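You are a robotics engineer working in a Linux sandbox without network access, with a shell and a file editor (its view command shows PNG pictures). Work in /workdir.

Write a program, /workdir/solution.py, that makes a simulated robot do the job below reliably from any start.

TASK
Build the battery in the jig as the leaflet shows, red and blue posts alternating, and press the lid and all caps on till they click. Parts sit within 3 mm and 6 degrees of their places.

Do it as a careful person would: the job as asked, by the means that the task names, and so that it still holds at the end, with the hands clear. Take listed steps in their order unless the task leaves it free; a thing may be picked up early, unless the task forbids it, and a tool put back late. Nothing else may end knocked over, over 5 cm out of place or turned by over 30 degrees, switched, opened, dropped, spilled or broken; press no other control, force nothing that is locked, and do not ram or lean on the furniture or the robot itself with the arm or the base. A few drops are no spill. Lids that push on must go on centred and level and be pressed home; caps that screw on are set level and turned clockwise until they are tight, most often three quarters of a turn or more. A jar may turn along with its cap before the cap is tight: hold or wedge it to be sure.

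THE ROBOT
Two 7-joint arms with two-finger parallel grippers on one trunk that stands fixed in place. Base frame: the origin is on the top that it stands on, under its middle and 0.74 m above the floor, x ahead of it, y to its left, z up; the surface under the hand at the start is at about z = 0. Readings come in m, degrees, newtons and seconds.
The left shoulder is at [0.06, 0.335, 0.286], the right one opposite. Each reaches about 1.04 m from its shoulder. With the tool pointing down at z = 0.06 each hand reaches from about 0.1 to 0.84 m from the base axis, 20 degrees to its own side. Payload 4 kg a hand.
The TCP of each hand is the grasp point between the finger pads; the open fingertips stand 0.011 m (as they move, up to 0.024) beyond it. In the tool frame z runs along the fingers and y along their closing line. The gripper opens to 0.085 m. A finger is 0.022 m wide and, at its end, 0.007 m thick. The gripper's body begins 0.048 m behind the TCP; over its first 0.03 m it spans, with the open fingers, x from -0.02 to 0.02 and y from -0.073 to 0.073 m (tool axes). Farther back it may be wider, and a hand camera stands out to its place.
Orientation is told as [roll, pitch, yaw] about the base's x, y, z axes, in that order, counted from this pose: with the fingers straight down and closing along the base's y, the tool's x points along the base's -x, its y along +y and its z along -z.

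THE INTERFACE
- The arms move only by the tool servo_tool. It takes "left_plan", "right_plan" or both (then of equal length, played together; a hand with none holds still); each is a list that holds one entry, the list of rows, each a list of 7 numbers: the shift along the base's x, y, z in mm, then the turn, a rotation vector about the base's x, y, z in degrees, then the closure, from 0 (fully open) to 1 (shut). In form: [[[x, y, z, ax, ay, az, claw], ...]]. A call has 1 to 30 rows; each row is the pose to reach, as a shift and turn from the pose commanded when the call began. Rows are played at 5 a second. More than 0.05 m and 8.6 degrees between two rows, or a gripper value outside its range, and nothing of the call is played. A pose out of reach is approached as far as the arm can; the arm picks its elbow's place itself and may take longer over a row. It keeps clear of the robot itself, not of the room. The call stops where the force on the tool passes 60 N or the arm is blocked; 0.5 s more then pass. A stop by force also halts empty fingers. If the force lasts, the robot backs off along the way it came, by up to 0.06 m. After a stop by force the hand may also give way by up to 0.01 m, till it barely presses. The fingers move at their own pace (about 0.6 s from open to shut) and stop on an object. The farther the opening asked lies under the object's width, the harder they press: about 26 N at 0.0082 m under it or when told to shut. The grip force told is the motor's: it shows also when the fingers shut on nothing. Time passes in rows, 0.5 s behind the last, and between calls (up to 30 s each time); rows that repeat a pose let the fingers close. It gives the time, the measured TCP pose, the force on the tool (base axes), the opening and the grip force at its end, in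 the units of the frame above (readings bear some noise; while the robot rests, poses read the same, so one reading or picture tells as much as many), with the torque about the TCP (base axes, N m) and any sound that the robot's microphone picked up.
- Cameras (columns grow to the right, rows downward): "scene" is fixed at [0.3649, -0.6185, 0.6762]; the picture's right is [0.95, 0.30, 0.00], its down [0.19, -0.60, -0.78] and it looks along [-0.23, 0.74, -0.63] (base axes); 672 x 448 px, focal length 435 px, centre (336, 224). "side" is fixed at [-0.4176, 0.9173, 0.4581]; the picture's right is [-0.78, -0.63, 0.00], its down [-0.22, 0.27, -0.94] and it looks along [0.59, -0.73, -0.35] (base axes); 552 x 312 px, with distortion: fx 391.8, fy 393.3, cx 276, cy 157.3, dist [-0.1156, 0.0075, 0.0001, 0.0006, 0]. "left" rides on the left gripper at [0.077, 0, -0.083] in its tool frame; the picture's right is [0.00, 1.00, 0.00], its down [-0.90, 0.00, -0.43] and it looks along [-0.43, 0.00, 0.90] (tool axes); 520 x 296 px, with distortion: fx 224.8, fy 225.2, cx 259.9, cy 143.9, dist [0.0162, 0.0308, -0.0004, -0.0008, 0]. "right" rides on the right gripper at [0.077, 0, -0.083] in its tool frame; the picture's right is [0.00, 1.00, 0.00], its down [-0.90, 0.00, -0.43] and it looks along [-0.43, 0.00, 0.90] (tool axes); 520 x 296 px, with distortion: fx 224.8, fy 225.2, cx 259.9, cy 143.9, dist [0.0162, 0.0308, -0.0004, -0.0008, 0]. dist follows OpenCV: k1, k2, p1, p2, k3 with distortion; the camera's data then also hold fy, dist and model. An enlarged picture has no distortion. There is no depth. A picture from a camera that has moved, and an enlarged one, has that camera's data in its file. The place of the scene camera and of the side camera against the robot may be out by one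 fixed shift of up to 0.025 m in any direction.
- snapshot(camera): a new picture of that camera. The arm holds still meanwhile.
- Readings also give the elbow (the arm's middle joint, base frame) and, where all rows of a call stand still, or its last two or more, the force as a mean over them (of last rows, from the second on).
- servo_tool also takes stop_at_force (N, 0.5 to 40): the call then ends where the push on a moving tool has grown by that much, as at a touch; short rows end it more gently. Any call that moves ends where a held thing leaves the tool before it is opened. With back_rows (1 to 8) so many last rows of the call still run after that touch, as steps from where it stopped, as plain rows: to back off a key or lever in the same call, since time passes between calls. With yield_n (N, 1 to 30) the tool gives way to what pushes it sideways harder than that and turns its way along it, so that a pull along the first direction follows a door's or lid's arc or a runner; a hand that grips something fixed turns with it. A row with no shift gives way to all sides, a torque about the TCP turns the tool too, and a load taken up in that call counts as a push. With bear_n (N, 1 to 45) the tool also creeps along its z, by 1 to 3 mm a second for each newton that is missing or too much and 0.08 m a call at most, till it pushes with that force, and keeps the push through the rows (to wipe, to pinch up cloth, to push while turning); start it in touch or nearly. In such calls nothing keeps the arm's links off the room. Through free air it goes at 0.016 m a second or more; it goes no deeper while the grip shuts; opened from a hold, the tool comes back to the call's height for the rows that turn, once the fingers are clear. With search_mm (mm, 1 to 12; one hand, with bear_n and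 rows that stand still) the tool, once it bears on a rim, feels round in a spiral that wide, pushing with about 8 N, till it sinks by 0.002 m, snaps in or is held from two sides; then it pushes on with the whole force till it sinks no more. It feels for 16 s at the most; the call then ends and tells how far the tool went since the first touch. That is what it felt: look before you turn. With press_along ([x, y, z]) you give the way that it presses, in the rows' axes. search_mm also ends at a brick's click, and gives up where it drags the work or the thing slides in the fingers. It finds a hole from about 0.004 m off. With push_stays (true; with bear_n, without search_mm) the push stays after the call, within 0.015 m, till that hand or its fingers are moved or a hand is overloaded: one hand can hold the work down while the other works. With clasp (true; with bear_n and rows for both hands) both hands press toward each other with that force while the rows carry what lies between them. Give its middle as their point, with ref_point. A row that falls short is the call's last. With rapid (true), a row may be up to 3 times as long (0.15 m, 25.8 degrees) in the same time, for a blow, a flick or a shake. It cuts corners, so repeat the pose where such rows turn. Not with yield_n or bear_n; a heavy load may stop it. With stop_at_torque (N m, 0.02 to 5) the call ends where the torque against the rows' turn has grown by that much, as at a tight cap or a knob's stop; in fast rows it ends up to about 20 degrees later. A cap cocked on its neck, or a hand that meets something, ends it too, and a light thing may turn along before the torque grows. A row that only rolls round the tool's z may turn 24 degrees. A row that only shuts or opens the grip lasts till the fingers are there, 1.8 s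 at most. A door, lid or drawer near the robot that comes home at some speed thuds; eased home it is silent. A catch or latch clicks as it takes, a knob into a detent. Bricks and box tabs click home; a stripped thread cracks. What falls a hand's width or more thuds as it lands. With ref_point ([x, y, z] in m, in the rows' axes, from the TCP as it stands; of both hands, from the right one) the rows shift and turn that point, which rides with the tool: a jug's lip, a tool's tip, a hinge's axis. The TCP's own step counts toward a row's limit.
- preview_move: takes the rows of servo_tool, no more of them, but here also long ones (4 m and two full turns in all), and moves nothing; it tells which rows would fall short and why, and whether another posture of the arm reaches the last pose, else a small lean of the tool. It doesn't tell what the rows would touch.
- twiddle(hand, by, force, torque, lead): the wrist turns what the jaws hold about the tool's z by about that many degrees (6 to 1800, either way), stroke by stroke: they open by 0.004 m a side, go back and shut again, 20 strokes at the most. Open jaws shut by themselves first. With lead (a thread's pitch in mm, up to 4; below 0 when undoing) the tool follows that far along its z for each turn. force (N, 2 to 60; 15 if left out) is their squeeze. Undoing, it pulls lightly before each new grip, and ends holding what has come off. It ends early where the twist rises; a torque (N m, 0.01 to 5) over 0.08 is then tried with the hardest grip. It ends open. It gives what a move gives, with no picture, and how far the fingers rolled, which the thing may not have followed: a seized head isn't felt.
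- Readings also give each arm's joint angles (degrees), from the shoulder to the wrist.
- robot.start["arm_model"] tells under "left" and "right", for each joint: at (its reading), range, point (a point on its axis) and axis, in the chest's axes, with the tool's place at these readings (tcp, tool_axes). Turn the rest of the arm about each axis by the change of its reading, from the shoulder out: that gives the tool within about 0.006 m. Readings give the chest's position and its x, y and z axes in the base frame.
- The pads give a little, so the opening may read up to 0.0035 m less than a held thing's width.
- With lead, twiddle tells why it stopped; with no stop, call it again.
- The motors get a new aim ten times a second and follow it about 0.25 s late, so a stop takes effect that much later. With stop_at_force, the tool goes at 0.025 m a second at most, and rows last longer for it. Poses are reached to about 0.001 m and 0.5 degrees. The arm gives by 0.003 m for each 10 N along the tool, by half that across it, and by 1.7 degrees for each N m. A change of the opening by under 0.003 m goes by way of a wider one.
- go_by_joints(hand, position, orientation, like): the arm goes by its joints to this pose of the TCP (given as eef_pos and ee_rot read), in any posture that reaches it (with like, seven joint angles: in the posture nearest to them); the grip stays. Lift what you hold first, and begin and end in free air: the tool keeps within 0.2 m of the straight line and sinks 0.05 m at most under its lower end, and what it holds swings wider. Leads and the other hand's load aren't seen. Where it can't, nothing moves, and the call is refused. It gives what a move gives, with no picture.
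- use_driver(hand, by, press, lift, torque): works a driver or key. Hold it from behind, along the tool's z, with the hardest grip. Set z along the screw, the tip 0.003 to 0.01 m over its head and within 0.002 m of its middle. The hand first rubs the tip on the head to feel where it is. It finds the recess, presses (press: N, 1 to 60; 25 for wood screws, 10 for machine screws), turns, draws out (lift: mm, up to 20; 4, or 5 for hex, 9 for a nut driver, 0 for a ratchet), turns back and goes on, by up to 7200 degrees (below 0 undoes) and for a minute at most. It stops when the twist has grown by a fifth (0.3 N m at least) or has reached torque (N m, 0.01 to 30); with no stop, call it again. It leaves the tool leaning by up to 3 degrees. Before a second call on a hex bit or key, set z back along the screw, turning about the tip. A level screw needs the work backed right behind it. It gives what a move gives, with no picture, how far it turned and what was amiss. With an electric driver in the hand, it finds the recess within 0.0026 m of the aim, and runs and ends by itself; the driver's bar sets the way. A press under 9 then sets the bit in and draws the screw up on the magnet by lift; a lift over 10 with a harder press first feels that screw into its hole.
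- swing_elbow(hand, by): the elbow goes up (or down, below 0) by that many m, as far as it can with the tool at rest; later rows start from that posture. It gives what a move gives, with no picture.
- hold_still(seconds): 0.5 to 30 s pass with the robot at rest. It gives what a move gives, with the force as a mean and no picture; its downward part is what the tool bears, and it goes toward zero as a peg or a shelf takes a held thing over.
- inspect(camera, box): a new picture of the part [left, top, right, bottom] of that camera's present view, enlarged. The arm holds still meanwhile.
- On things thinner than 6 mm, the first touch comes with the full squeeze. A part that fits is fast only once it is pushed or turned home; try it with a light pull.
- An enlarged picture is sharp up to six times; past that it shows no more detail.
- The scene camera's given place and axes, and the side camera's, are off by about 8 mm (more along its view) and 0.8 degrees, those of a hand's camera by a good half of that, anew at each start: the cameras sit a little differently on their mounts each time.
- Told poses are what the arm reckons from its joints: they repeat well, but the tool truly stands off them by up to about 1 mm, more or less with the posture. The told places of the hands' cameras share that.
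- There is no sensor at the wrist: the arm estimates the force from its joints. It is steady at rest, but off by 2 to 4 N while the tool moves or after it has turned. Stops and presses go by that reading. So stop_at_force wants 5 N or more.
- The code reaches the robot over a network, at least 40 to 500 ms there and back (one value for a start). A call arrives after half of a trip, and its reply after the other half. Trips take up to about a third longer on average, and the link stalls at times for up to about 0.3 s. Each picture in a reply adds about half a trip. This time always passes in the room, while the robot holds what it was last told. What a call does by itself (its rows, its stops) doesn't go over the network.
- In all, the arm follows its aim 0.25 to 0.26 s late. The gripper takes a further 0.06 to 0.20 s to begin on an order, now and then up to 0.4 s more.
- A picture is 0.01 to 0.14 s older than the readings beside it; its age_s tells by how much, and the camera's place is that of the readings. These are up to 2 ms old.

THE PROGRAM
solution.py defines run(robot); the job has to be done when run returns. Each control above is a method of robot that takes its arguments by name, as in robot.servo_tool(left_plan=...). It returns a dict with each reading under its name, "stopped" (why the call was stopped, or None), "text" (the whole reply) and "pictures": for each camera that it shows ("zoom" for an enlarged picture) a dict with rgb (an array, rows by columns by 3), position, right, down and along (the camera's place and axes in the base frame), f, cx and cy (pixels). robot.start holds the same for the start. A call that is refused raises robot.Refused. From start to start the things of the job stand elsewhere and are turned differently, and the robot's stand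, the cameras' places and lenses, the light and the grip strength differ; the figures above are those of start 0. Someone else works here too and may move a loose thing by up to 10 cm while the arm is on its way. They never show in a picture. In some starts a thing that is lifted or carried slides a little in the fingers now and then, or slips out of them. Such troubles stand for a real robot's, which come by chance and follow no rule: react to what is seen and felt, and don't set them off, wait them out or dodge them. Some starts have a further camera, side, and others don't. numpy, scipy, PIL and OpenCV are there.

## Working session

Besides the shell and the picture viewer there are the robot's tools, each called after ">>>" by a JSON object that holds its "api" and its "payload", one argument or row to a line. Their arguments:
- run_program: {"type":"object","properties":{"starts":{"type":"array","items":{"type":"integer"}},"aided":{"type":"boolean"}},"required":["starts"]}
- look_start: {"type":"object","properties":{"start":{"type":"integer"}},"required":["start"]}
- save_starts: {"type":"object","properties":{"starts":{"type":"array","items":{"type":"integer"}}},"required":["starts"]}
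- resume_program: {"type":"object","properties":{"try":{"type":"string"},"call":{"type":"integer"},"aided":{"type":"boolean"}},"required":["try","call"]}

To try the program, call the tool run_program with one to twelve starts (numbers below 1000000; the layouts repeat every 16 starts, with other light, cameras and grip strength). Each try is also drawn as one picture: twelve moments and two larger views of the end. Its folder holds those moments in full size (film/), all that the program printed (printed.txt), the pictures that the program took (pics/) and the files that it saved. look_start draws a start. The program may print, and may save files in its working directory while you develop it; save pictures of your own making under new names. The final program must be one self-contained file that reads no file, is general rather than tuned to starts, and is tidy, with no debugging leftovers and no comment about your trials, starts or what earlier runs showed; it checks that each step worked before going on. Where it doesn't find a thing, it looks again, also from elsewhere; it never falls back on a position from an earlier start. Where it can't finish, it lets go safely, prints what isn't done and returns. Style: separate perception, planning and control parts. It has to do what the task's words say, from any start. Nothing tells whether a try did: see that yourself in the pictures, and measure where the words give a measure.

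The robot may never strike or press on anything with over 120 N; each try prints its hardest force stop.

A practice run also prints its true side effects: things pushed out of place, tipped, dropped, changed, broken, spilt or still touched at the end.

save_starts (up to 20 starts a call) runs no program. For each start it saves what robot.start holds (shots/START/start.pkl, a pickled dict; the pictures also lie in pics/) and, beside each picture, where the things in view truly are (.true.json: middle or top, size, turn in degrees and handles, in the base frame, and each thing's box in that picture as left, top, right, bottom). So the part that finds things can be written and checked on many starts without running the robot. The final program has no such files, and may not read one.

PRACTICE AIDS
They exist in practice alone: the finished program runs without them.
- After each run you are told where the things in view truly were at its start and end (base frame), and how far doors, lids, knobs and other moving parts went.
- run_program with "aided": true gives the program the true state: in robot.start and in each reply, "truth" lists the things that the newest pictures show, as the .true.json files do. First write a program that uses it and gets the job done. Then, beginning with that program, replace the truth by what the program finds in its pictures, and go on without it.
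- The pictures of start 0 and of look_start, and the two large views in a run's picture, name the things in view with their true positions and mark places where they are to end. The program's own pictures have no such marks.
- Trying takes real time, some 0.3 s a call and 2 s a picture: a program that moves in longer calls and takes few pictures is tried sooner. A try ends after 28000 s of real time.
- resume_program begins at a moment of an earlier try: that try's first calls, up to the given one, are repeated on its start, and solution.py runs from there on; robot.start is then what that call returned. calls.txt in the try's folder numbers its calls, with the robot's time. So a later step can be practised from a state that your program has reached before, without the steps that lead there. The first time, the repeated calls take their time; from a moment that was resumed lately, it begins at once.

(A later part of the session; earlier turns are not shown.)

```bash
cd /workdir && cat src/c_perception.py
```

```text
# ======================================================================================================
# Perception
# ======================================================================================================

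HUES = {'yellow': (48, 21), 'red': (2, 16), 'blue': (220, 24), 'green': (122, 32)}
CONTRASTS = {'yellow': (3, 1, -4), 'red': (2, -1, -1), 'blue': (-3, -1, 4), 'green': (-1, 2, -1), 'black': (-1, -1, -1)}
TINTED = 0.35


def tint_of(rgb, tint):
    """How strongly pixels show a colour."""
    hue, saturation, value = np.moveaxis(cv2.cvtColor(rgb, cv2.COLOR_RGB2HSV), -1, 0)
    if tint == 'black':
        return 100 / (value + 70)
    middle, width = HUES[tint]
    glare = np.maximum(value / 180, 1) ** 2
    return saturation * glare * value / (value + 10) * np.clip((width + 5 - np.abs(wrap(hue - middle))) / 5, 0, 1)


def told_pose(picture):
    u, _, vt = np.linalg.svd(np.c_[picture['right'], picture['down'], picture['along']])
    return frame(picture['position'], u @ vt)


class Camera:
    """A hand's camera. Its mount is the shift and turn, about the TCP, by which it sits off its told place."""

    def __init__(self, picture, tool):
        self.on_tool = inverse(tool) @ told_pose(picture)
        self.focal, self.centre = picture['f'], np.array([picture['cx'], picture['cy']])
        self.size = np.array(picture['rgb'].shape[1::-1])
        self.mount, self.gain = np.zeros(6), np.ones(3)

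    def lens(self, tools):
        return tools @ motion(self.mount) @ self.on_tool

    def pixels(self, tools, points):
        """Where the points show from each tool pose, and how far ahead of the lens they are."""
        poses = self.lens(tools)
        local = (points - poses[..., None, :3, 3]) @ poses[..., :3, :3]
        depth = np.maximum(local[..., 2:], MM)
        return local[..., :2] / depth * self.focal + self.centre, depth[..., 0]


class View:
    """One picture without distortion, with the boxes of the robot as it stood."""

    def __init__(self, picture, camera, tool, robot):
        self.rgb, self.camera, self.tool, self.robot = picture['rgb'], camera, tool, robot
        self.on_tool = inverse(tool) @ told_pose(picture)
        self.focal, self.centre = picture['f'], np.array([picture['cx'], picture['cy']]) - 0.5
        self.size = np.array(self.rgb.shape[1::-1])

    @property
    def pose(self):
        return self.tool @ motion(self.camera.mount) @ self.on_tool

    @property
    def eye(self):
        return self.pose[:3, 3]

    def smooth(self):
        return cv2.GaussianBlur((self.rgb * self.camera.gain).astype(np.float32), (0, 0), 0.8)

    def clear(self):
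        """A coarse mask of where the robot does not stand in the picture."""
        columns, rows = np.meshgrid(*[np.arange(2, size + 4, 4.0) for size in self.size])
        ends = self.eye + self.rays(np.c_[columns.ravel(), rows.ravel()])
        return ~blocked(ends, self.eye, self.robot, 3 * MM).any(0).reshape(rows.shape)

    def clear_at(self, pixels):
        inside = np.clip(pixels, 2, self.size - 3)
        cells = (inside // 4).astype(int)
        return (inside == pixels).all(-1) & self.clear[cells[..., 1], cells[..., 0]]

    def mask(self, tint):
        return (tint_of(self.smooth(), tint) > TINTED).astype(np.uint8)

    def project(self, points):
        local = apply(inverse(self.pose), points)
        return local[..., :2] / np.maximum(local[..., 2:], 1e-6) * self.focal + self.centre

    def rays(self, pixels):
        return unit(np.c_[(pixels - self.centre) / self.focal, np.ones(len(pixels))] @ self.pose[:3, :3].T)

    def colours(self, points):
        return cv2.remap(self.smooth(), self.project(points).astype(np.float32), None, cv2.INTER_LINEAR)

    def pixel_size(self, point):
        return norm(point - self.eye) / self.focal

    def shows(self, points, boxes, margin=2):
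        """Which points lie in the picture with neither the robot nor one of the boxes before them."""
        pixels = self.project(points)
        shown = ((pixels > margin) & (pixels < self.size - 1 - margin)).all(-1)
        if shown.any():
            boxes, points = np.concatenate([boxes, self.robot]), points[shown]
            middle = points.mean(0)
            boxes = boxes[blocked(middle, self.eye, boxes, norm(points - middle).max() + 2 * MM)[:, 0]]
            shown[shown] = ~blocked(points, self.eye, boxes).any(0)
        return shown


# ---- Fitting a shape to the edges in pictures ---------------------------------------------------------

def match_edges(shape, pose, view, boxes, reach):
    """The shape's visible edge points, their outward directions, and how far out the picture has each edge.

    That offset is nan where no edge is within reach.
    """
    points, outward, tints = shape.edges(apply(inverse(pose), view.eye))
    points, outward = apply(pose, points), outward @ pose[:3, :3].T
    pixel = view.pixel_size(apply(pose, shape.middle))
    reach = max(reach, 2 * pixel)
    step = max(pixel / 2, reach / 24)
    shown = view.shows(points, boxes, reach / pixel + 4)
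    points, outward, tints = points[shown], outward[shown], tints[shown]
    if not len(points):
        return points, outward, np.zeros(0)
    offsets = np.arange(-round(reach / step) - 5, round(reach / step) + 6) * step
    line = points[:, None] + offsets[:, None] * outward[:, None]
    along = np.cross(outward, unit(view.eye - points))[:, None] * 3 * step
    profile = (view.colours(line - along) + view.colours(line) + view.colours(line + along)) / 3
    offsets, fall = offsets[5:-5], profile[:, 4:-6] - profile[:, 6:-4]
    slope, score = norm(fall), np.ones(fall.shape[:2])
    for tint in set(tints) - {''}:
        strength = tint_of(profile[tints == tint], tint)
        slope[tints == tint] = np.maximum(fall[tints == tint] @ unit(CONTRASTS[tint]), 0)
        score[tints == tint] = 1.5 * np.clip((strength[:, :-10] - strength[:, 10:]) / 0.3, 0, 1)
    score *= slope / (slope + 6 + 0.06 * profile[:, 5:-5].mean(-1))
    score[:, 1:-1] *= (slope[:, 1:-1] >= slope[:, 2:]) & (slope[:, 1:-1] > slope[:, :-2])
    score[:, [0, -1]] = 0
    rows, best = np.arange(len(points)), (score * np.exp(-(offsets / reach) ** 2))[:, 1:-1].argmax(1) + 1
    before, peak, after = slope[rows, best - 1], slope[rows, best], slope[rows, best + 1]
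    found = offsets[best] + step / 2 * (before - after) / np.minimum(before + after - 2 * peak, -1e-6)
    return points, outward, np.where(score[rows, best] > 0.25, found, np.nan)


def spread(*values):
    """How far a fit may move: along x, y and z in mm, then about them in degrees."""
    return np.r_[np.multiply(values[:3], MM), np.radians(values[3:])]


ANY_WAY = spread(10, 10, 10, 20, 20, 20)
ON_BENCH = spread(30, 30, 0.5, 0.05, 0.05, 20)


@dataclass
class Fit:
    pose: np.ndarray
    support: float


def fit(shape, pose, views, boxes, reach, freedom=ANY_WAY, about=None, cameras=()):
    """Moves a pose till the shape's edges lie on those in the views; support is the share that then do.

    The freedom is told in the frame `about`. Each view may shift a little, as the arm's readings do, and the
    cameras named may turn on their mounts.
    """
    about = frame(apply(pose, shape.middle)) if about is None else about
    pixels = [view.pixel_size(about[:3, 3]) for view in views]
    play = [np.full(3, 0.2 * MM + 2e-3 * norm(view.eye - about[:3, 3])) for view in views]
    if len(views) == 1:
        play[0][:] = 1e-6
    prior = np.concatenate([freedom, *play, np.full(3 * len(cameras), np.radians(0.6))]) ** -2.0
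    state = np.concatenate([np.zeros(6 + 3 * len(views))] + [camera.mount[3:] for camera in cameras])
    mounts = {camera: slice(len(state) - 3 * k - 3, len(state) - 3 * k) for k, camera in enumerate(cameras[::-1])}
    start, support = pose, 0.0
    for reach in np.geomspace(reach, 0.6 * MM, 2 + int(1.7 * np.log2(reach / MM + 1))):
        slopes, misses, scales, weights, looked = [], [], [], [], 0
        for k, view in enumerate(views):
            own = slice(6 + 3 * k, 9 + 3 * k)
            points, outward, miss = match_edges(shape, moved(pose, state[own]), view, boxes, reach)
            looked += len(miss)
            found = np.isfinite(miss)
            points, outward = points[found], outward[found]
            slope = np.zeros((len(points), len(state)))
            slope[:, :6], slope[:, own] = edge_slopes(points, outward, about), outward
            if view.camera in mounts:
                slope[:, mounts[view.camera]] = -edge_slopes(points, outward, view.tool)[:, 3:]
            slopes.append(slope)
            misses.append(miss[found])
            scales.append(np.full(len(points), max(reach / 3, 0.8 * pixels[k])))
            weights.append(np.full(len(points), 100 / max(len(miss), 100)))
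        slope, miss, scale, weight = map(np.concatenate, (slopes, misses, scales, weights))
        change = np.zeros(len(state))
        for slackness in (3, 2, 1.5, 1, 1):
            weighted = slope.T * weight / scale ** 2 / (1 + ((miss - slope @ change) / scale / slackness) ** 2) ** 2
            change = np.linalg.solve(weighted @ slope + np.diag(prior), weighted @ miss - prior * state)
        state += change
        pose = about @ motion(state) @ inverse(about) @ start
        for camera, own in mounts.items():
            camera.mount[3:] = state[own]
        support = (np.abs(miss - slope @ change) < 1.5 * scale).sum() / max(looked, 30)
    return Fit(pose, support)


def edge_slopes(points, outward, about):
    """How fast edge points move outward for shifts and turns in the given frame."""
    return np.c_[outward @ about[:3, :3], np.cross(points - about[:3, 3], outward) @ about[:3, :3]]


def best_fit(shape, poses, views, boxes, reach, keep=3, **options):
    """The best of the fits that begin at the most promising of the poses."""
    def promise(pose):
        misses = np.concatenate([match_edges(shape, pose, view, boxes, reach)[2] for view in views])
        return np.nansum(np.exp(-(2 * misses / reach) ** 2)) / max(len(misses), 30)

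    poses = sorted(poses, key=promise)[-keep:] if len(poses) > keep else poses
    return max((fit(shape, pose, views, boxes, reach, **options) for pose in poses), key=lambda f: f.support)


def balance_colours(views):
    """Sets a camera's gains so that the bench and the floor, which fill most of its wide views, are grey."""
    pixels = np.concatenate([view.rgb[::4, ::4].reshape(-1, 3) for view in views]).astype(float)
    views[0].camera.gain = 175 / np.median(pixels[pixels.sum(1) > np.median(pixels.sum(1))], axis=0)


def mount_by_fingers(views, width):
    """Shifts a camera on its mount till the open fingers, the same in all its wide views, are where they show."""
    view = copy.copy(views[0])
    view.rgb, view.robot = np.percentile([other.rgb for other in views], 70, axis=0), NOTHING
    tried = np.array(list(itertools.product(range(-20, 21, 5), range(-20, 21, 5), (-12, 0, 12)))) * MM
    found = best_fit(pads(width), moved(view.tool, tried @ view.pose[:3, :3].T), [view], NOTHING, 5 * MM,
                     freedom=spread(20, 20, 20, 0.01, 0.01, 0.01), about=view.tool)
    view.camera.mount[:3] -= (inverse(view.tool) @ found.pose)[:3, 3]
    return found.support


# ---- Finding the fixtures in wide views ---------------------------------------------------------------

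class Overhead:
    """The bench as if seen from straight above, put together from wide views."""

    CELL = 3 * MM

    def __init__(self, views):
        self.views = views
        self.grid = np.stack(np.meshgrid(np.arange(-32, 224), np.arange(-320, 320), 0, indexing='ij'),
                             -1)[:, :, 0] * self.CELL

    def mean(self, height, measure):
        points, total, count = self.grid + height * UP, 0.0, 1.0
        for view in self.views:
            seen = view.clear_at(view.project(points))
            total, count = total + measure(view.colours(points)) * seen, count + seen
        return total / count

    def patch(self, tint, height, size):
        """The middle of the largest patch of a colour."""
        strength = cv2.GaussianBlur(self.mean(height, lambda rgb: tint_of(rgb, tint) > TINTED) ** 3,
                                    (0, 0), size / self.CELL)
        return self.grid.reshape(-1, 3)[strength.argmax()]

    def edges(self, height):
        """Edges at that height, as complex numbers whose angle is twice the edge's direction."""
        def measure(rgb):
            light = np.log(rgb + 20)
            square = ((cv2.Sobel(light, -1, 0, 1) * 1j - cv2.Sobel(light, -1, 1, 0)) ** 2).sum(-1)
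            return square / (np.abs(square) + 0.3)
        return self.mean(height, measure)

    def places(self, shape, count=8):
        """The poses on the bench at which the shape's level top edges best meet those that are seen."""
        s = shape.samples
        s = s[(np.abs(s[:, 5]) < 0.01) & (np.maximum(s[:, 8], s[:, 11]) > 0.3)]
        heights = s[:, 2].round(3)
        spectra = {height: fft2(self.edges(height).astype(np.complex64)) for height in set(heights)}
        found = []
        for yaw in np.arange(0, 360, 1.5):
            cells = np.rint(apply(turn('z', yaw), s[:, :3]) / self.CELL).astype(int)
            directions = ((s[:, 3] + 1j * s[:, 4]) * np.exp(1j * np.radians(yaw))) ** 2
            product = 0
            for height, spectrum in spectra.items():
                template = np.zeros_like(spectrum)
                np.add.at(template, tuple(cells[heights == height, :2].T), directions[heights == height])
                product = product + spectrum * fft2(template).conj()
            score = ifft2(product).real
            found.append((score.max(), level(self.grid.reshape(-1, 3)[score.argmax()], yaw)))
        return distinct([pose for _, pose in sorted(found, key=lambda f: -f[0])], count,
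                        lambda a, b: distance(a, b) < 0.02 and turn_between(a, b) < 8)


def distinct(items, count, alike):
    """The first so many items of which no two are alike."""
    kept = []
    for item in items:
        if len(kept) < count and not any(alike(item, other) for other in kept):
            kept.append(item)
    return kept


def find_case(views):
    """The green case, to a few mm."""
    middle = Overhead(views).patch('green', 0.07, 0.03)
    poses = [level(middle, yaw) for yaw in range(-90, 90, 10)]
    return best_fit(CASE.shape, poses, views, MAST, 0.02, freedom=spread(30, 30, 5, 0.05, 0.05, 20))


def label_to_front(pose, views, boxes):
    """The case's pose, turned so that the wall with the red and the blue mark is its front."""
    def evidence(case):
        votes = [0.0]
        for view, tint in itertools.product(views, CASE.marks):
            point = case.mark(tint)[None]
            if angle_between(view.eye - point[0], -case.pose[:3, 0]) < 82 and view.shows(point, boxes)[0]:
                colour = view.colours(point[None])
                votes.append((tint_of(colour, tint) - tint_of(colour, 'green')).item())
        return np.mean(votes)
    return max((Thing(CASE, pose @ turn('z', yaw)) for yaw in (0, 180)), key=evidence).pose


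# ---- Finding the parts by their colours ---------------------------------------------------------------

@dataclass(eq=False)
class Spot:
    """A place where the rays to patches of one colour meet."""

    tint: str
    point: np.ndarray
    votes: float


def patches(view, tint, known):
    """The pixels of each patch of a colour that none of the known things accounts for."""
    mask = view.mask(tint)
    for thing in known:
        if angle_between(thing.middle - view.eye, view.pose[:3, 2]) < 60:
            rim_width = 1 + round(1.5 * MM / view.pixel_size(thing.middle))
            for solid in thing.kind.shape.solids:
                if solid.tint == tint:
                    hull = cv2.convexHull(np.rint(view.project(apply(thing.pose, solid.vertices))).astype(np.int32))
                    cv2.polylines(cv2.fillConvexPoly(mask, hull, 0), [hull], True, 0, 2 * rim_width)
    count, labels, stats, _ = cv2.connectedComponentsWithStats(mask)
    return [np.argwhere(labels == k)[:, ::-1] for k in range(1, count) if stats[k, cv2.CC_STAT_AREA] > 7]


def meeting(eyes_a, rays_a, eyes_b, rays_b):
    """Where pairs of rays come closest, and by how much they miss each other."""
    cosine = (rays_a * rays_b).sum(1)
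    on_a, on_b = ((rays * (eyes_b - eyes_a)).sum(1) for rays in (rays_a, rays_b))
    sine2 = np.maximum(1 - cosine ** 2, 1e-9)
    a = eyes_a + ((on_a - cosine * on_b) / sine2)[:, None] * rays_a
    b = eyes_b + ((cosine * on_a - on_b) / sine2)[:, None] * rays_b
    return (a + b) / 2, np.where(sine2 > 0.02, norm(a - b), np.inf)


def find_spots(views, tint, known, least=1.55):
    """Spots of a colour, about as large as a cap or a link; those on which most views agree come first."""
    screens = np.concatenate([MAST[1:]] + [thing.boxes() for thing in known if thing.kind is LEAFLET])
    sightings = np.array([np.r_[view.eye, view.rays(pixels.mean(0)[None])[0], len(pixels) / view.focal ** 2]
                          for view in views for pixels in patches(view, tint, known)
                          if view.clear_at(pixels).mean() > 0.8]).reshape(-1, 7)
    sightings = sightings[sightings[:, 5] < -0.3]
    floor = sightings[:, :3] - sightings[:, 3:6] * (sightings[:, 2:3] - 0.012) / sightings[:, 5:6]
    free = ~blocked(floor, sightings[:, :3], screens).any(0)
    eyes, rays, sizes = np.split(sightings[free], [3, 6], axis=1)
    first, second = np.triu_indices(len(rays), 1)
    points, miss = meeting(eyes[first], rays[first], eyes[second], rays[second])
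    points = np.r_[points[(miss < 7 * MM) & (points[:, 2] > -0.008) & (points[:, 2] < 0.14)], floor[free]]
    ways = points[:, None] - eyes
    areas = sizes[:, 0] * (norm(ways) / MM) ** 2
    votes = np.maximum(1 - (norm(np.cross(ways, rays)) / (8 * MM)) ** 2, 0) * (areas > 50) * (areas < 2500)
    spots = []
    while votes.size and votes.sum(1).max() > least:
        k = votes.sum(1).argmax()
        across = (np.eye(3) - rays[:, :, None] * rays[:, None]) * votes[k, :, None, None]
        pull = np.linalg.solve(across.sum(0) + 0.01 * np.eye(3), np.einsum('nij,nj->i', across, ways[k]))
        spots.append(Spot(tint, points[k] - pull, votes[k].sum()))
        votes[:, votes[k] > 0] = 0
    return spots


def marked_poses(kind, red, blue):
    """The poses that put a kind's red and blue marks on two points, the upright one first."""
    def axes(a, b):
        return frame((a + b) / 2, pointing(b - a, UP))

    marks = [np.multiply(kind.marks[tint], MM) for tint in ('red', 'blue')]
    if abs(norm(blue - red) - norm(marks[1] - marks[0])) > 7 * MM:
        return []
    poses = axes(red, blue) @ turn('z', sorted(range(-120, 121, 15), key=abs)) @ inverse(axes(*marks))
    return [pose for pose in poses if apply(pose, kind.shape.vertices)[:, 2].min() > -0.2 * kind.shape.radius]


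def find_marked(kind, views, known, boxes):
    """The fits of the things of a kind that have a red and a blue mark, the best first."""
    fits = []
    for red, blue in itertools.product(*[find_spots(views, tint, known) for tint in ('red', 'blue')]):
        if poses := marked_poses(kind, red.point, blue.point):
            near = [view for view in views if view.clear_at(view.project((red.point + blue.point) / 2))]
            if kind is not LEAFLET:
                fits.append(best_fit(kind.shape, poses, near or views, boxes, 6 * MM))
            elif abs(red.point[2] + blue.point[2] - 2 * kind.marks['red'][2] * MM) < 0.025:
                pose = level(poses[0][:3, 3] * [1, 1, 0], heading(poses[0]))
                fits.append(fit(kind.shape, pose, views, boxes, 8 * MM, ON_BENCH))
    fits = sorted((found for found in fits if found.support > 0.66), key=lambda found: -found.support)
    return distinct(fits, kind.count, lambda a, b: distance(a.pose, b.pose) < 0.015)


def outline(view, spot, known, boxes):
    """Rows of a direction across the line of sight and how far the patch at the spot reaches that way."""
    sight, pixel = spot.point - view.eye, view.pixel_size(spot.point)
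    found = patches(view, spot.tint, known)
    near = [(norm(pixels - view.project(spot.point)) * pixel < 14 * MM).sum() for pixels in found]
    if max(near, default=0) * (pixel / MM) ** 2 < 40:
        return np.zeros((0, 4))
    rays = view.rays(found[np.argmax(near)])
    points = rays * (sight @ sight / (rays @ sight))[:, None] - sight
    directions = ALL_ROUND[:, :3, 0] @ pointing(sight, view.pose[:3, 0]).T
    farthest = points[(points @ directions.T).argmax(0)]
    free = view.shows(spot.point + farthest + 3 * MM * directions - 0.02 * unit(sight), boxes)
    return np.c_[directions, (farthest * directions).sum(1)][free]


def outlined_poses(kind, point, outlines):
    """The poses of a small part that explain its outlines best; each of them may be shifted a little."""
    directions, extents = np.split(np.concatenate(outlines), [3], axis=1)
    slopes = np.c_[directions, block_diag(*[rows[:, :3] for rows in outlines])]
    solver = np.linalg.solve(slopes.T @ slopes + np.diag([0.01] * 3 + [1.0] * 3 * len(outlines)), slopes.T)
    yaw, pitch, roll = np.mgrid[0:360:15, 0:181:15, 0:1 if kind.round else 180:15].reshape(3, -1)
    turns = (turn('z', yaw) @ turn('y', pitch) @ turn('x', roll))[:, :3, :3]
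    vertices = turns @ kind.shape.vertices.T
    misses = extents.T - (directions @ vertices).max(2)
    shifts = misses @ solver.T
    sunk = np.maximum(-(point[2] + shifts[:, 2] + vertices[:, 2].min(1)) - 3 * MM, 0)
    order = np.argsort(np.abs(misses - shifts @ slopes.T).mean(1) + 0.2 * sunk)
    best = distinct(order[:300], 4, lambda a, b: np.abs(misses[a] - misses[b]).mean() < 0.3 * MM)
    return list(frame(point + shifts[best, :3], turns[best]))


def find_small(kinds, spot, views, known, boxes):
    """The kind of small part that fits the close views of a spot best, and its fit."""
    nearby = [other for other in find_spots(views, spot.tint, known) if norm(other.point - spot.point) < 0.02]
    spot = max(nearby + [spot], key=lambda other: other.votes)
    outlines = [rows for view in views if len(rows := outline(view, spot, known, boxes)) > 8]
    choices = list(itertools.combinations(outlines, 2)) + [outlines] * (len(outlines) > 2)
    return max(((kind, fit(kind.shape, pose, views, boxes, 3 * MM))
                for kind in kinds for choice in choices for pose in outlined_poses(kind, spot.point, choice)),
               key=lambda found: found[1].support, default=(None, Fit(None, 0.0)))


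def settled(kind, pose):
    """The pose made truly level, and set on the bench, where it is nearly so."""
    if kind.round:
        pose = pose @ turn('z', np.degrees(np.arctan2(-pose[2, 1], -pose[2, 0])))
    ups = np.concatenate([(pose @ kind.spins)[:, :3, :3] @ rest[2, :3] for rest in kind.rests])
    up = ups[ups[:, 2].argmax()]
    if angle_between(up, UP) < np.degrees(1.8 * MM / min(kind.shape.radius, 0.06)):
        middle = frame(apply(pose, kind.shape.middle))
        pose = middle @ motion(np.r_[0, 0, 0, np.cross(up, UP)]) @ inverse(middle) @ pose
    lowest = apply(pose, kind.shape.vertices)[:, 2].min()
    return moved(pose, -lowest * UP) if lowest < 2.5 * MM else pose
```

```bash
cd /workdir && cat src/d_planning.py src/e_control.py src/f_job.py
```

```text
# ======================================================================================================
# Planning
# ======================================================================================================

class Chain:
    """One arm with its elbow at the top. A posture lists azimuth, shoulder, elbow, twist, bend and roll."""

    UPPER, FORE, HAND = 0.4208, 0.3143, 0.3095
    LOW = np.array([-150, 2, 15, -110, 12, -170])
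    HIGH = np.array([150, 115, 142, 110, 112, 170])
    PACE = np.array([30, 30, 40, 45, 45, 45])

    def __init__(self, shoulder):
        self.shoulder = shoulder
        self.outward = np.sign(shoulder[1])
        self.column = placed(frame(shoulder * [1, 1, 0]), COLUMN)
        lattice = self.hovering(*np.array(list(itertools.product(
            range(-112, 113, 14), (0.22, 0.32, 0.42, 0.52, 0.62), (0.16, 0.25, 0.35), (0, 25), range(-150, 151, 60)))).T)
        self.viewpoints = lattice[self.slack(self.posture(lattice)) > 10]

    def hovering(self, azimuth, radius, height, lean=0.0, roll=0.0):
        """Tool poses round the arm's base; without a roll the camera is on the outer side."""
        return (frame(self.shoulder * [1, 1, 0]) @ turn('z', azimuth) @ shift(radius, 0, height)
                @ turn('z', roll) @ turn('x', 180) @ turn('y', lean))

    def parked(self, roll=0.0):
        return self.hovering(60 * self.outward, 0.46, 0.35, roll=roll)

    def posture(self, tool):
        wrist = tool[..., :3, 3] - self.HAND * tool[..., :3, 2] - self.shoulder
        fold = (norm(wrist) ** 2 - self.UPPER ** 2 - self.FORE ** 2) / (2 * self.UPPER * self.FORE)
        elbow = np.arccos(np.clip(fold, -1, 1))
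        shoulder = (np.arctan2(norm(wrist[..., :2]), wrist[..., 2])
                    - np.arctan2(self.FORE * np.sin(elbow), self.UPPER + self.FORE * np.cos(elbow)))
        azimuth = np.arctan2(wrist[..., 1], wrist[..., 0])
        hand = turn('y', -np.degrees(shoulder + elbow)) @ turn('z', -np.degrees(azimuth)) @ tool
        twist = np.arctan2(hand[..., 1, 2], hand[..., 0, 2])
        bend = np.arccos(np.clip(hand[..., 2, 2], -1, 1))
        roll = np.arctan2(-hand[..., 2, 1], hand[..., 2, 0])
        return np.degrees(np.stack([azimuth, shoulder, elbow, twist, bend, roll], -1))

    def forward(self, posture):
        """The elbow's place and the tool's pose."""
        azimuth, shoulder, elbow, twist, bend, roll = np.moveaxis(posture, -1, 0)
        upper = frame(self.shoulder) @ turn('z', azimuth) @ turn('y', shoulder) @ shift(z=self.UPPER)
        fore = upper @ turn('y', elbow) @ shift(z=self.FORE)
        tool = fore @ turn('z', twist) @ turn('y', bend) @ shift(z=self.HAND) @ turn('z', roll + 180)
        return upper[..., :3, 3], tool

    def slack(self, posture):
        return np.minimum(posture - self.LOW, self.HIGH - posture).min(-1)

    def seconds(self, a, b):
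        return norm((a - b) / self.PACE)

    def links(self, elbow, tool):
        wrist = tool[..., :3, 3] - self.HAND * tool[..., :3, 2]
        return together(rod(self.shoulder, elbow, 0.07), rod(elbow, wrist, 0.06))

    def body(self, tool, hand, elbow=None):
        elbow = self.forward(self.posture(tool))[0] if elbow is None else elbow
        return np.concatenate([self.column, self.links(elbow, tool), placed(tool, hand)])


class Space:
    """The room that one arm has among the obstacles."""

    ROOMY = 0.035
    CRUISE = 0.07

    def __init__(self, chain, obstacles):
        self.chain, self.obstacles = chain, obstacles

    def clearance(self, tools, hand, far):
        """How far the arm keeps from everything at each tool pose; below zero where it cannot be."""
        postures = self.chain.posture(tools)
        hand = placed(tools, hand)
        links = self.chain.links(self.chain.forward(postures)[0], tools)
        able = (self.chain.slack(postures) > 0) & (bounds(hand)[0][..., 2].min(1) > 0)
        least = np.full(len(tools), -1.0)
        least[able] = np.minimum(gaps(hand[able], np.concatenate([self.obstacles, self.chain.column]), far),
                                 gaps(links[able], self.obstacles, far))
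        return least

    def leg(self, a, b, step):
        return self.chain.forward(np.linspace(a, b, int(np.abs(b - a).max() / step) + 3))[1]

    def leg_cost(self, a, b, hand, allowed):
        tools = self.leg(a, b, 2.0)[1:-1]
        clear = self.clearance(tools, hand, self.ROOMY)
        if clear.min() < allowed:
            return np.inf
        low = np.minimum(bounds(placed(tools, hand))[0][..., 2].min(1) / self.CRUISE, 1)
        return 0.2 + self.chain.seconds(a, b) * (1 + np.mean(25 * (1 - clear / self.ROOMY) ** 2 + 8 * (1 - low)))

    def waypoints(self, start, goal):
        """Poses over both ends of a way, and high ones all round the arm's base."""
        poses = []
        for end in (start, goal):
            away = unit((end[:3, 3] - self.chain.shoulder) * [1, 1, 0])
            for up, out in itertools.product((0.0, 0.04, 0.09, 0.16, 0.26), (-0.07, 0.0, 0.07)):
                poses += [moved(end, up * UP + out * away)] if up or out else []
            poses += [end @ shift(z=-back) for back in (0.05, 0.11)]
        for roll in self.chain.posture(np.array([start, goal]))[:, 5]:
            for radius, height in ((0.32, 0.2), (0.38, 0.36)):
                poses += list(self.chain.hovering(np.arange(-100, 101, 25), radius, height, roll=-roll))
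        return np.array(poses)

    def route(self, start, goal, hand):
        """Closely spaced tool poses along a clear way, or None."""
        poses = np.concatenate([[start, goal], self.waypoints(start, goal)])
        clear = self.clearance(poses, hand, self.ROOMY)
        allowed = np.clip(clear[:2].min() - MM, -0.02, 0)
        nodes = self.chain.posture(poses[(clear > 0) | (np.arange(len(poses)) < 2)])
        costs = 0.2 + self.chain.seconds(nodes[:, None], nodes[None])
        known = set()
        while True:
            total, towards = dijkstra(costs, indices=1, return_predecessors=True)
            if not np.isfinite(total[0]):
                return None
            legs = [(0, towards[0])]
            while legs[-1][1] != 1:
                legs.append((legs[-1][1], towards[legs[-1][1]]))
            if known.issuperset(legs):
                return np.concatenate([self.leg(nodes[a], nodes[b], 0.5) for a, b in legs])
            for a, b in set(legs) - known:
                costs[a, b] = costs[b, a] = self.leg_cost(nodes[a], nodes[b], hand, allowed)
                known |= {(a, b), (b, a)}


# ---- Where to look from -------------------------------------------------------------------------------

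@dataclass(eq=False)
class Target:
    """A place that is to be seen from several sides; a camera that is named is to be turned well between views."""

    point: np.ndarray
    radius: float
    wanted: int = 3
    camera: Camera = None
    views: list = field(default_factory=list)

    def worth(self, camera, lenses):
        sight = lenses[:, :3, 3] - self.point
        novelty = np.full(len(lenses), float(self.camera in (None, camera)))
        for view in self.views:
            novelty = np.minimum(novelty, turn_between(lenses, view.pose) / 110 if self.camera
                                 else angle_between(sight, view.eye - self.point) / 35)
        return (novelty > 0.45) * (angle_between(sight, UP) < 55) * (novelty * np.minimum(0.33 / norm(sight), 1)) ** 2


def best_viewpoint(space, camera, now, targets, boxes):
    """The value and the tool pose of the arm's best next view, and the targets that it shows."""
    chain, points = space.chain, np.array([target.point for target in targets])
    tools, lenses = chain.viewpoints, camera.lens(chain.viewpoints)
    pixels, depth = camera.pixels(tools, points)
    margin = (np.array([target.radius for target in targets]) * 0.8 * camera.focal / depth)[..., None]
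    gains = np.stack([target.worth(camera, lenses) for target in targets], 1)
    gains *= ((pixels > margin) & (pixels < camera.size * [1, 0.72] - margin)).all(-1)
    efforts = 4 + chain.seconds(chain.posture(tools), chain.posture(now))
    probes = (points[:, None] + np.array([[0, 0, 8], [7, 0, 4], [-7, 0, 4], [0, 7, 4], [0, -7, 4]]) * MM).reshape(-1, 3)
    best = (0.0, None, [])
    for tried, k in enumerate(np.argsort(-gains.sum(1) / efforts)):
        if gains[k].sum() / efforts[k] <= best[0] * (1 + tried / 200):
            break
        hiding = np.concatenate([boxes, chain.body(tools[k], FINGERS)])
        share = 1 - blocked(probes, lenses[k, :3, 3], hiding).any(0).reshape(len(points), -1).mean(1)
        gain = gains[k] * (share > 0.7) * share ** 5
        if gain.sum() / efforts[k] > best[0] and space.clearance(tools[[k]], OPEN_HAND, 0.03)[0] > 0.02:
            best = (gain.sum() / efforts[k], tools[k], [t for t, g in zip(targets, gain) if g > 0.3 * gain.max()])
    return best
# ======================================================================================================
# Control
# ======================================================================================================

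FINGERS_DOWN = np.diag([-1.0, 1.0, -1.0])


class Trouble(Exception):
    """A step did not go as planned."""


class Arm:
    """The motions and readings of one arm."""

    def __init__(self, robot, side):
        self.robot, self.side = robot, side
        axes = robot.start['arm_model'][side]['point']
        self.chain = Chain(np.add(robot.start['chest position'], [*axes[0][:2], axes[1][2]]))
        self.read(robot.start)
        self.camera = Camera(robot.start['pictures'][side], self.tool)
        self.opening = OPEN
        self.load, self.hold = None, None

    def read(self, reply):
        position, angles, elbow, self.joints, self.force, self.width = (
            reply[f'{self.side}_{name}']
            for name in ('eef_pos', 'ee_rot', 'elbow', 'joint angles', 'ft_force', 'grip_width'))
        self.tool = frame(position, Rotation.from_euler('xyz', angles, degrees=True).as_matrix() @ FINGERS_DOWN)
        self.elbow = np.array(elbow)
        return reply

    def hand(self):
        """The boxes of the hand and of what it holds, in the tool's frame."""
        boxes = hand_boxes(min(self.width, OPEN), 0.0)
        return np.concatenate([boxes, placed(self.hold, self.load.kind.boxes)]) if self.load else boxes

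    def body(self, pieces=None):
        return self.chain.body(self.tool, self.hand()[:pieces], self.elbow)

    def play(self, poses, **options):
        turns = Rotation.from_matrix(poses[:, :3, :3] @ self.tool[:3, :3].T).as_rotvec(degrees=True)
        rows = np.c_[(poses[:, :3, 3] - self.tool[:3, 3]) / MM, turns, np.full(len(poses), 1 - self.opening / OPEN)]
        return self.read(self.robot.servo_tool(**{f'{self.side}_plan': [rows.tolist()]}, **options))

    def follow(self, way):
        """Moves along closely spaced poses, with a gentle start and end."""
        stride = 0.035 if self.load else 0.044
        effort = np.r_[0, np.cumsum(np.maximum(distance(way[1:], way[:-1]) / stride,
                                               turn_between(way[1:], way[:-1]) / 7.5) + 1e-9)]
        ends = np.linspace(0, effort[-1], int(effort[-1] / 22) + 2)
        for first, last in zip(ends, ends[1:]):
            count = int(last - first) + 1
            marks = first + (last - first) * np.r_[(np.arange(count) + 0.5) / count, 1, 1]
            reply = self.play(way[np.minimum(np.searchsorted(effort, marks), len(way) - 1)])
            if reply['stopped'] or 'out of reach' in reply['text']:
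                raise Trouble(f"the {self.side} arm was held up: {reply['stopped'] or 'out of reach'}")
            if last < ends[-1]:
                self.raise_elbow()

    def glide(self, pose):
        self.follow(between(self.tool, pose, np.linspace(0, 1, 200)))

    def feel(self, pose, force=6.0):
        """Moves slowly to a pose till something pushes back. Tells whether it did, and whether something clicked."""
        count = int(np.clip(distance(self.tool, pose) / (4 * MM) + 1, 2, 30))
        reply = self.play(between(self.tool, pose, np.arange(1, count + 1) / count), stop_at_force=force)
        if 'out of reach' in reply['text']:
            raise Trouble(f'the {self.side} arm cannot reach that far')
        return bool(reply['stopped']), any(sound in str(reply.get('heard')) for sound in ('snap', 'click'))

    def set_fingers(self, opening):
        self.opening = min(opening, OPEN)
        self.play(np.array([self.tool] * 2))

    def raise_elbow(self, beyond=30):
        """Brings the elbow back to the top where it has wandered."""
        if abs(self.joints[2]) > beyond and self.chain.posture(self.tool)[1] > 8:
            self.read(self.robot.swing_elbow(hand=self.side, by=0.3))

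    def unwind(self, pose):
        """Goes by the joints to the standard posture for a pose."""
        posture, sense = self.chain.posture(pose), self.chain.outward
        like = np.insert(posture * [-sense, 1, 1, sense, 1, sense], 2, 0.0)
        angles = Rotation.from_matrix(pose[:3, :3] @ FINGERS_DOWN).as_euler('xyz', degrees=True)
        self.read(self.robot.go_by_joints(hand=self.side, position=pose[:3, 3].tolist(),
                                          orientation=angles.tolist(), like=like.tolist()))

    def picture(self, point=None, radius=None):
        """The hand camera's whole view, or the part of it round a point."""
        half = middle = self.camera.size / 2
        if point is not None:
            (pixel,), (depth,) = self.camera.pixels(self.tool, point[None])
            ratio = norm(point - self.camera.lens(self.tool)[:3, 3]) / depth
            half = middle * np.clip(radius * ratio * self.camera.focal / depth / middle[1], 1 / 6, 1)
            middle = np.clip(pixel, half, self.camera.size - half)
        corners = np.rint(np.r_[middle - half, middle + half]).astype(int)
        return self.robot.inspect(camera=self.side, box=corners.tolist())['pictures']['zoom']


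class Pilot:
    """Moves the two arms round the things on the bench and round each other."""

    HIGH = 0.36

    def __init__(self, robot, bench):
        self.robot, self.bench = robot, bench
        self.arms = [Arm(robot, 'left'), Arm(robot, 'right')]
        self.busy = self.arms[0]

    def other(self, arm):
        return self.arms[arm is self.arms[0]]

    def space(self, arm, *without, parked=True):
        """The arm's room, with the other arm parked or as it stands."""
        other = self.other(arm)
        body = other.chain.body(other.chain.parked(), OPEN_HAND) if parked else other.body()
        return Space(arm.chain, np.concatenate([self.bench.boxes(arm.load, *without), self.bench.fence(), body]))

    def get_ready(self):
        for arm in self.arms:
            if arm.tool[2, 3] < self.HIGH:
                arm.glide(moved(arm.tool, (self.HIGH - arm.tool[2, 3]) * UP))
            if arm.joints[1] > 0:
                arm.raise_elbow()
        for arm in self.arms:
            if abs(arm.joints[2]) > 30 or arm.chain.slack(arm.chain.posture(arm.tool)) < 0:
                arm.unwind(arm.chain.parked(-arm.chain.outward * np.clip(arm.joints[6], -120, 120)))

    def go(self, arm, goal):
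        for last_try in (False, True):
            way = self.space(arm, parked=False).route(arm.tool, goal, arm.hand())
            if way is None:
                raise Trouble(f'the {arm.side} arm finds no way')
            try:
                arm.follow(way)
                return arm.raise_elbow()
            except Trouble as trouble:
                if last_try or 'out of reach' not in str(trouble):
                    raise
                arm.raise_elbow(beyond=5)

    def park(self, arm):
        goal = arm.chain.parked(-np.clip(arm.chain.posture(arm.tool)[5], -150, 150))
        if distance(arm.tool, goal) > 0.01:
            self.go(arm, goal)

    def travel(self, arm, goal):
        """Takes an arm to a pose; the other one first parks if it is anywhere near the way."""
        chain, other = arm.chain, self.other(arm)
        elbows, tools = chain.forward(np.linspace(chain.posture(arm.tool), chain.posture(goal), 12))
        swept = np.concatenate([chain.links(elbows, tools), placed(tools, arm.hand())], 1)
        if gaps(swept, other.body()[len(COLUMN):], 0.15).min() < 0.15:
            self.park(other)
        self.busy = arm
        self.go(arm, goal)

    def look(self, arm, point=None, radius=None):
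        robot = np.concatenate([arm.body(len(FINGERS)), self.other(arm).body()])
        return View(arm.picture(point, radius), arm.camera, arm.tool, robot)
# ======================================================================================================
# The job
# ======================================================================================================

class Scout:
    """Finds the things on the bench with the hands' cameras."""

    def __init__(self, pilot, bench):
        self.pilot, self.bench = pilot, bench

    def sweep(self, radius=0.34):
        """Wide views from an arc round each arm's base."""
        views = []
        for arm in self.pilot.arms:
            roll = -120 * np.sign(arm.chain.posture(arm.tool)[5])
            tools = arm.chain.hovering(np.arange(-84, 109, 24) * arm.chain.outward, radius, Pilot.HIGH, 25, roll)
            for tool in tools[self.pilot.space(arm).clearance(tools, OPEN_HAND, 0.02) > 0.01]:
                self.pilot.travel(arm, tool)
                views.append(self.pilot.look(arm))
        return views

    def study(self, targets):
        """Takes enlarged views of each target from several sides."""
        pilot = self.pilot
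        while wanting := [target for target in targets if len(target.views) < target.wanted]:
            offers = []
            for arm in pilot.arms:
                boxes = np.concatenate([self.bench.boxes(), pilot.other(arm).body()])
                value, tool, shown = best_viewpoint(pilot.space(arm), arm.camera, arm.tool, wanting, boxes)
                offers.append((value * (1 if arm is pilot.busy else 0.3), arm, tool, shown))
            value, arm, tool, shown = max(offers, key=lambda offer: offer[0])
            if not shown:
                return
            pilot.travel(arm, tool)
            for target in shown:
                target.views.append(pilot.look(arm, target.point, target.radius))

    def calibrate(self, case, views):
        """Finds where the case is and, from that, how the cameras are turned on their mounts."""
        for reach in (8 * MM, 3 * MM):
            pose = level(case.pose[:3, 3] * [1, 1, 0], heading(case.pose))
            found = fit(CASE.shape, pose, views, np.concatenate([MAST, placed(pose, JIG)]), reach, ON_BENCH,
                        cameras=[arm.camera for arm in self.pilot.arms])
            case.pose = found.pose
        if found.support < 0.6:
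            raise Trouble('the cameras do not agree on the case')

    def survey(self):
        """Finds the fixtures and the parts."""
        bench, views = self.bench, self.sweep()
        for arm in self.pilot.arms:
            own = [view for view in views if view.camera is arm.camera]
            balance_colours(own)
            if mount_by_fingers(own, arm.width) < 0.6:
                raise Trouble(f'the {arm.side} camera does not see its fingers')
        case = bench.add(CASE, find_case(views).pose)
        self.calibrate(case, views)
        self.add_marked(views)
        for group in bench.all(GROUP):
            if group.pose[2, 3] > 3 * MM and angle_between(group.pose[:3, 2], UP) < 10:
                slot = bench.add(RACK_SLOT, level(group.pose[:3, 3] * [1, 1, 0], heading(group.pose)))
                group.pose = slot.pose @ shift(z=RACK_FLOOR * MM)
        for kind in (LINK_TRAY, CAP_TRAY):
            found = best_fit(kind.shape, Overhead(views).places(kind.shape), views, bench.boxes(), 6 * MM,
                             freedom=ON_BENCH)
            if found.support > 0.6:
                bench.add(kind, found.pose)
        rims = [Target(apply(case.pose, [0, 0, 0.08]), 0.1, camera=arm.camera) for arm in self.pilot.arms]
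        spots = self.study_spots(views, rims)
        views += [view for target in rims for view in target.views]
        self.calibrate(case, views)
        case.pose = label_to_front(case.pose, views, MAST)
        self.add_small(spots)

    def add_marked(self, views):
        bench = self.bench
        for kind in filter(bench.lacks, (LEAFLET, GROUP, LID)):
            for found in find_marked(kind, views, bench.things, bench.boxes()):
                if bench.lacks(kind):
                    bench.add(kind, settled(kind, found.pose))

    def study_spots(self, views, more=()):
        """Takes close views of the spots that may be lacking small parts."""
        bench, spots = self.bench, []
        for tint in ('yellow', 'red', 'blue'):
            lacking = sum(kind.count - len(bench.all(kind)) for kind in SMALL_PARTS if tint in kind.marks)
            spots += [spot for spot in find_spots(views, tint, bench.things)
                      if norm(spot.point - bench.all(CASE)[0].middle) < 0.85][:lacking]
        targets = [Target(spot.point, 0.035) for spot in spots]
        self.study(targets + list(more))
        return [(spot, target.views) for spot, target in zip(spots, targets)]

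    def add_small(self, spots):
        bench = self.bench
        for spot, views in spots:
            kinds = [kind for kind in SMALL_PARTS if spot.tint in kind.marks]
            kind, found = find_small(kinds, spot, views, bench.things, bench.boxes())
            if found.support > 0.6 and bench.lacks(kind):
                bench.add(kind, settled(kind, found.pose))


def run(robot):
    bench = Bench()
    pilot = Pilot(robot, bench)
    scout = Scout(pilot, bench)
    pilot.get_ready()
    scout.survey()
```

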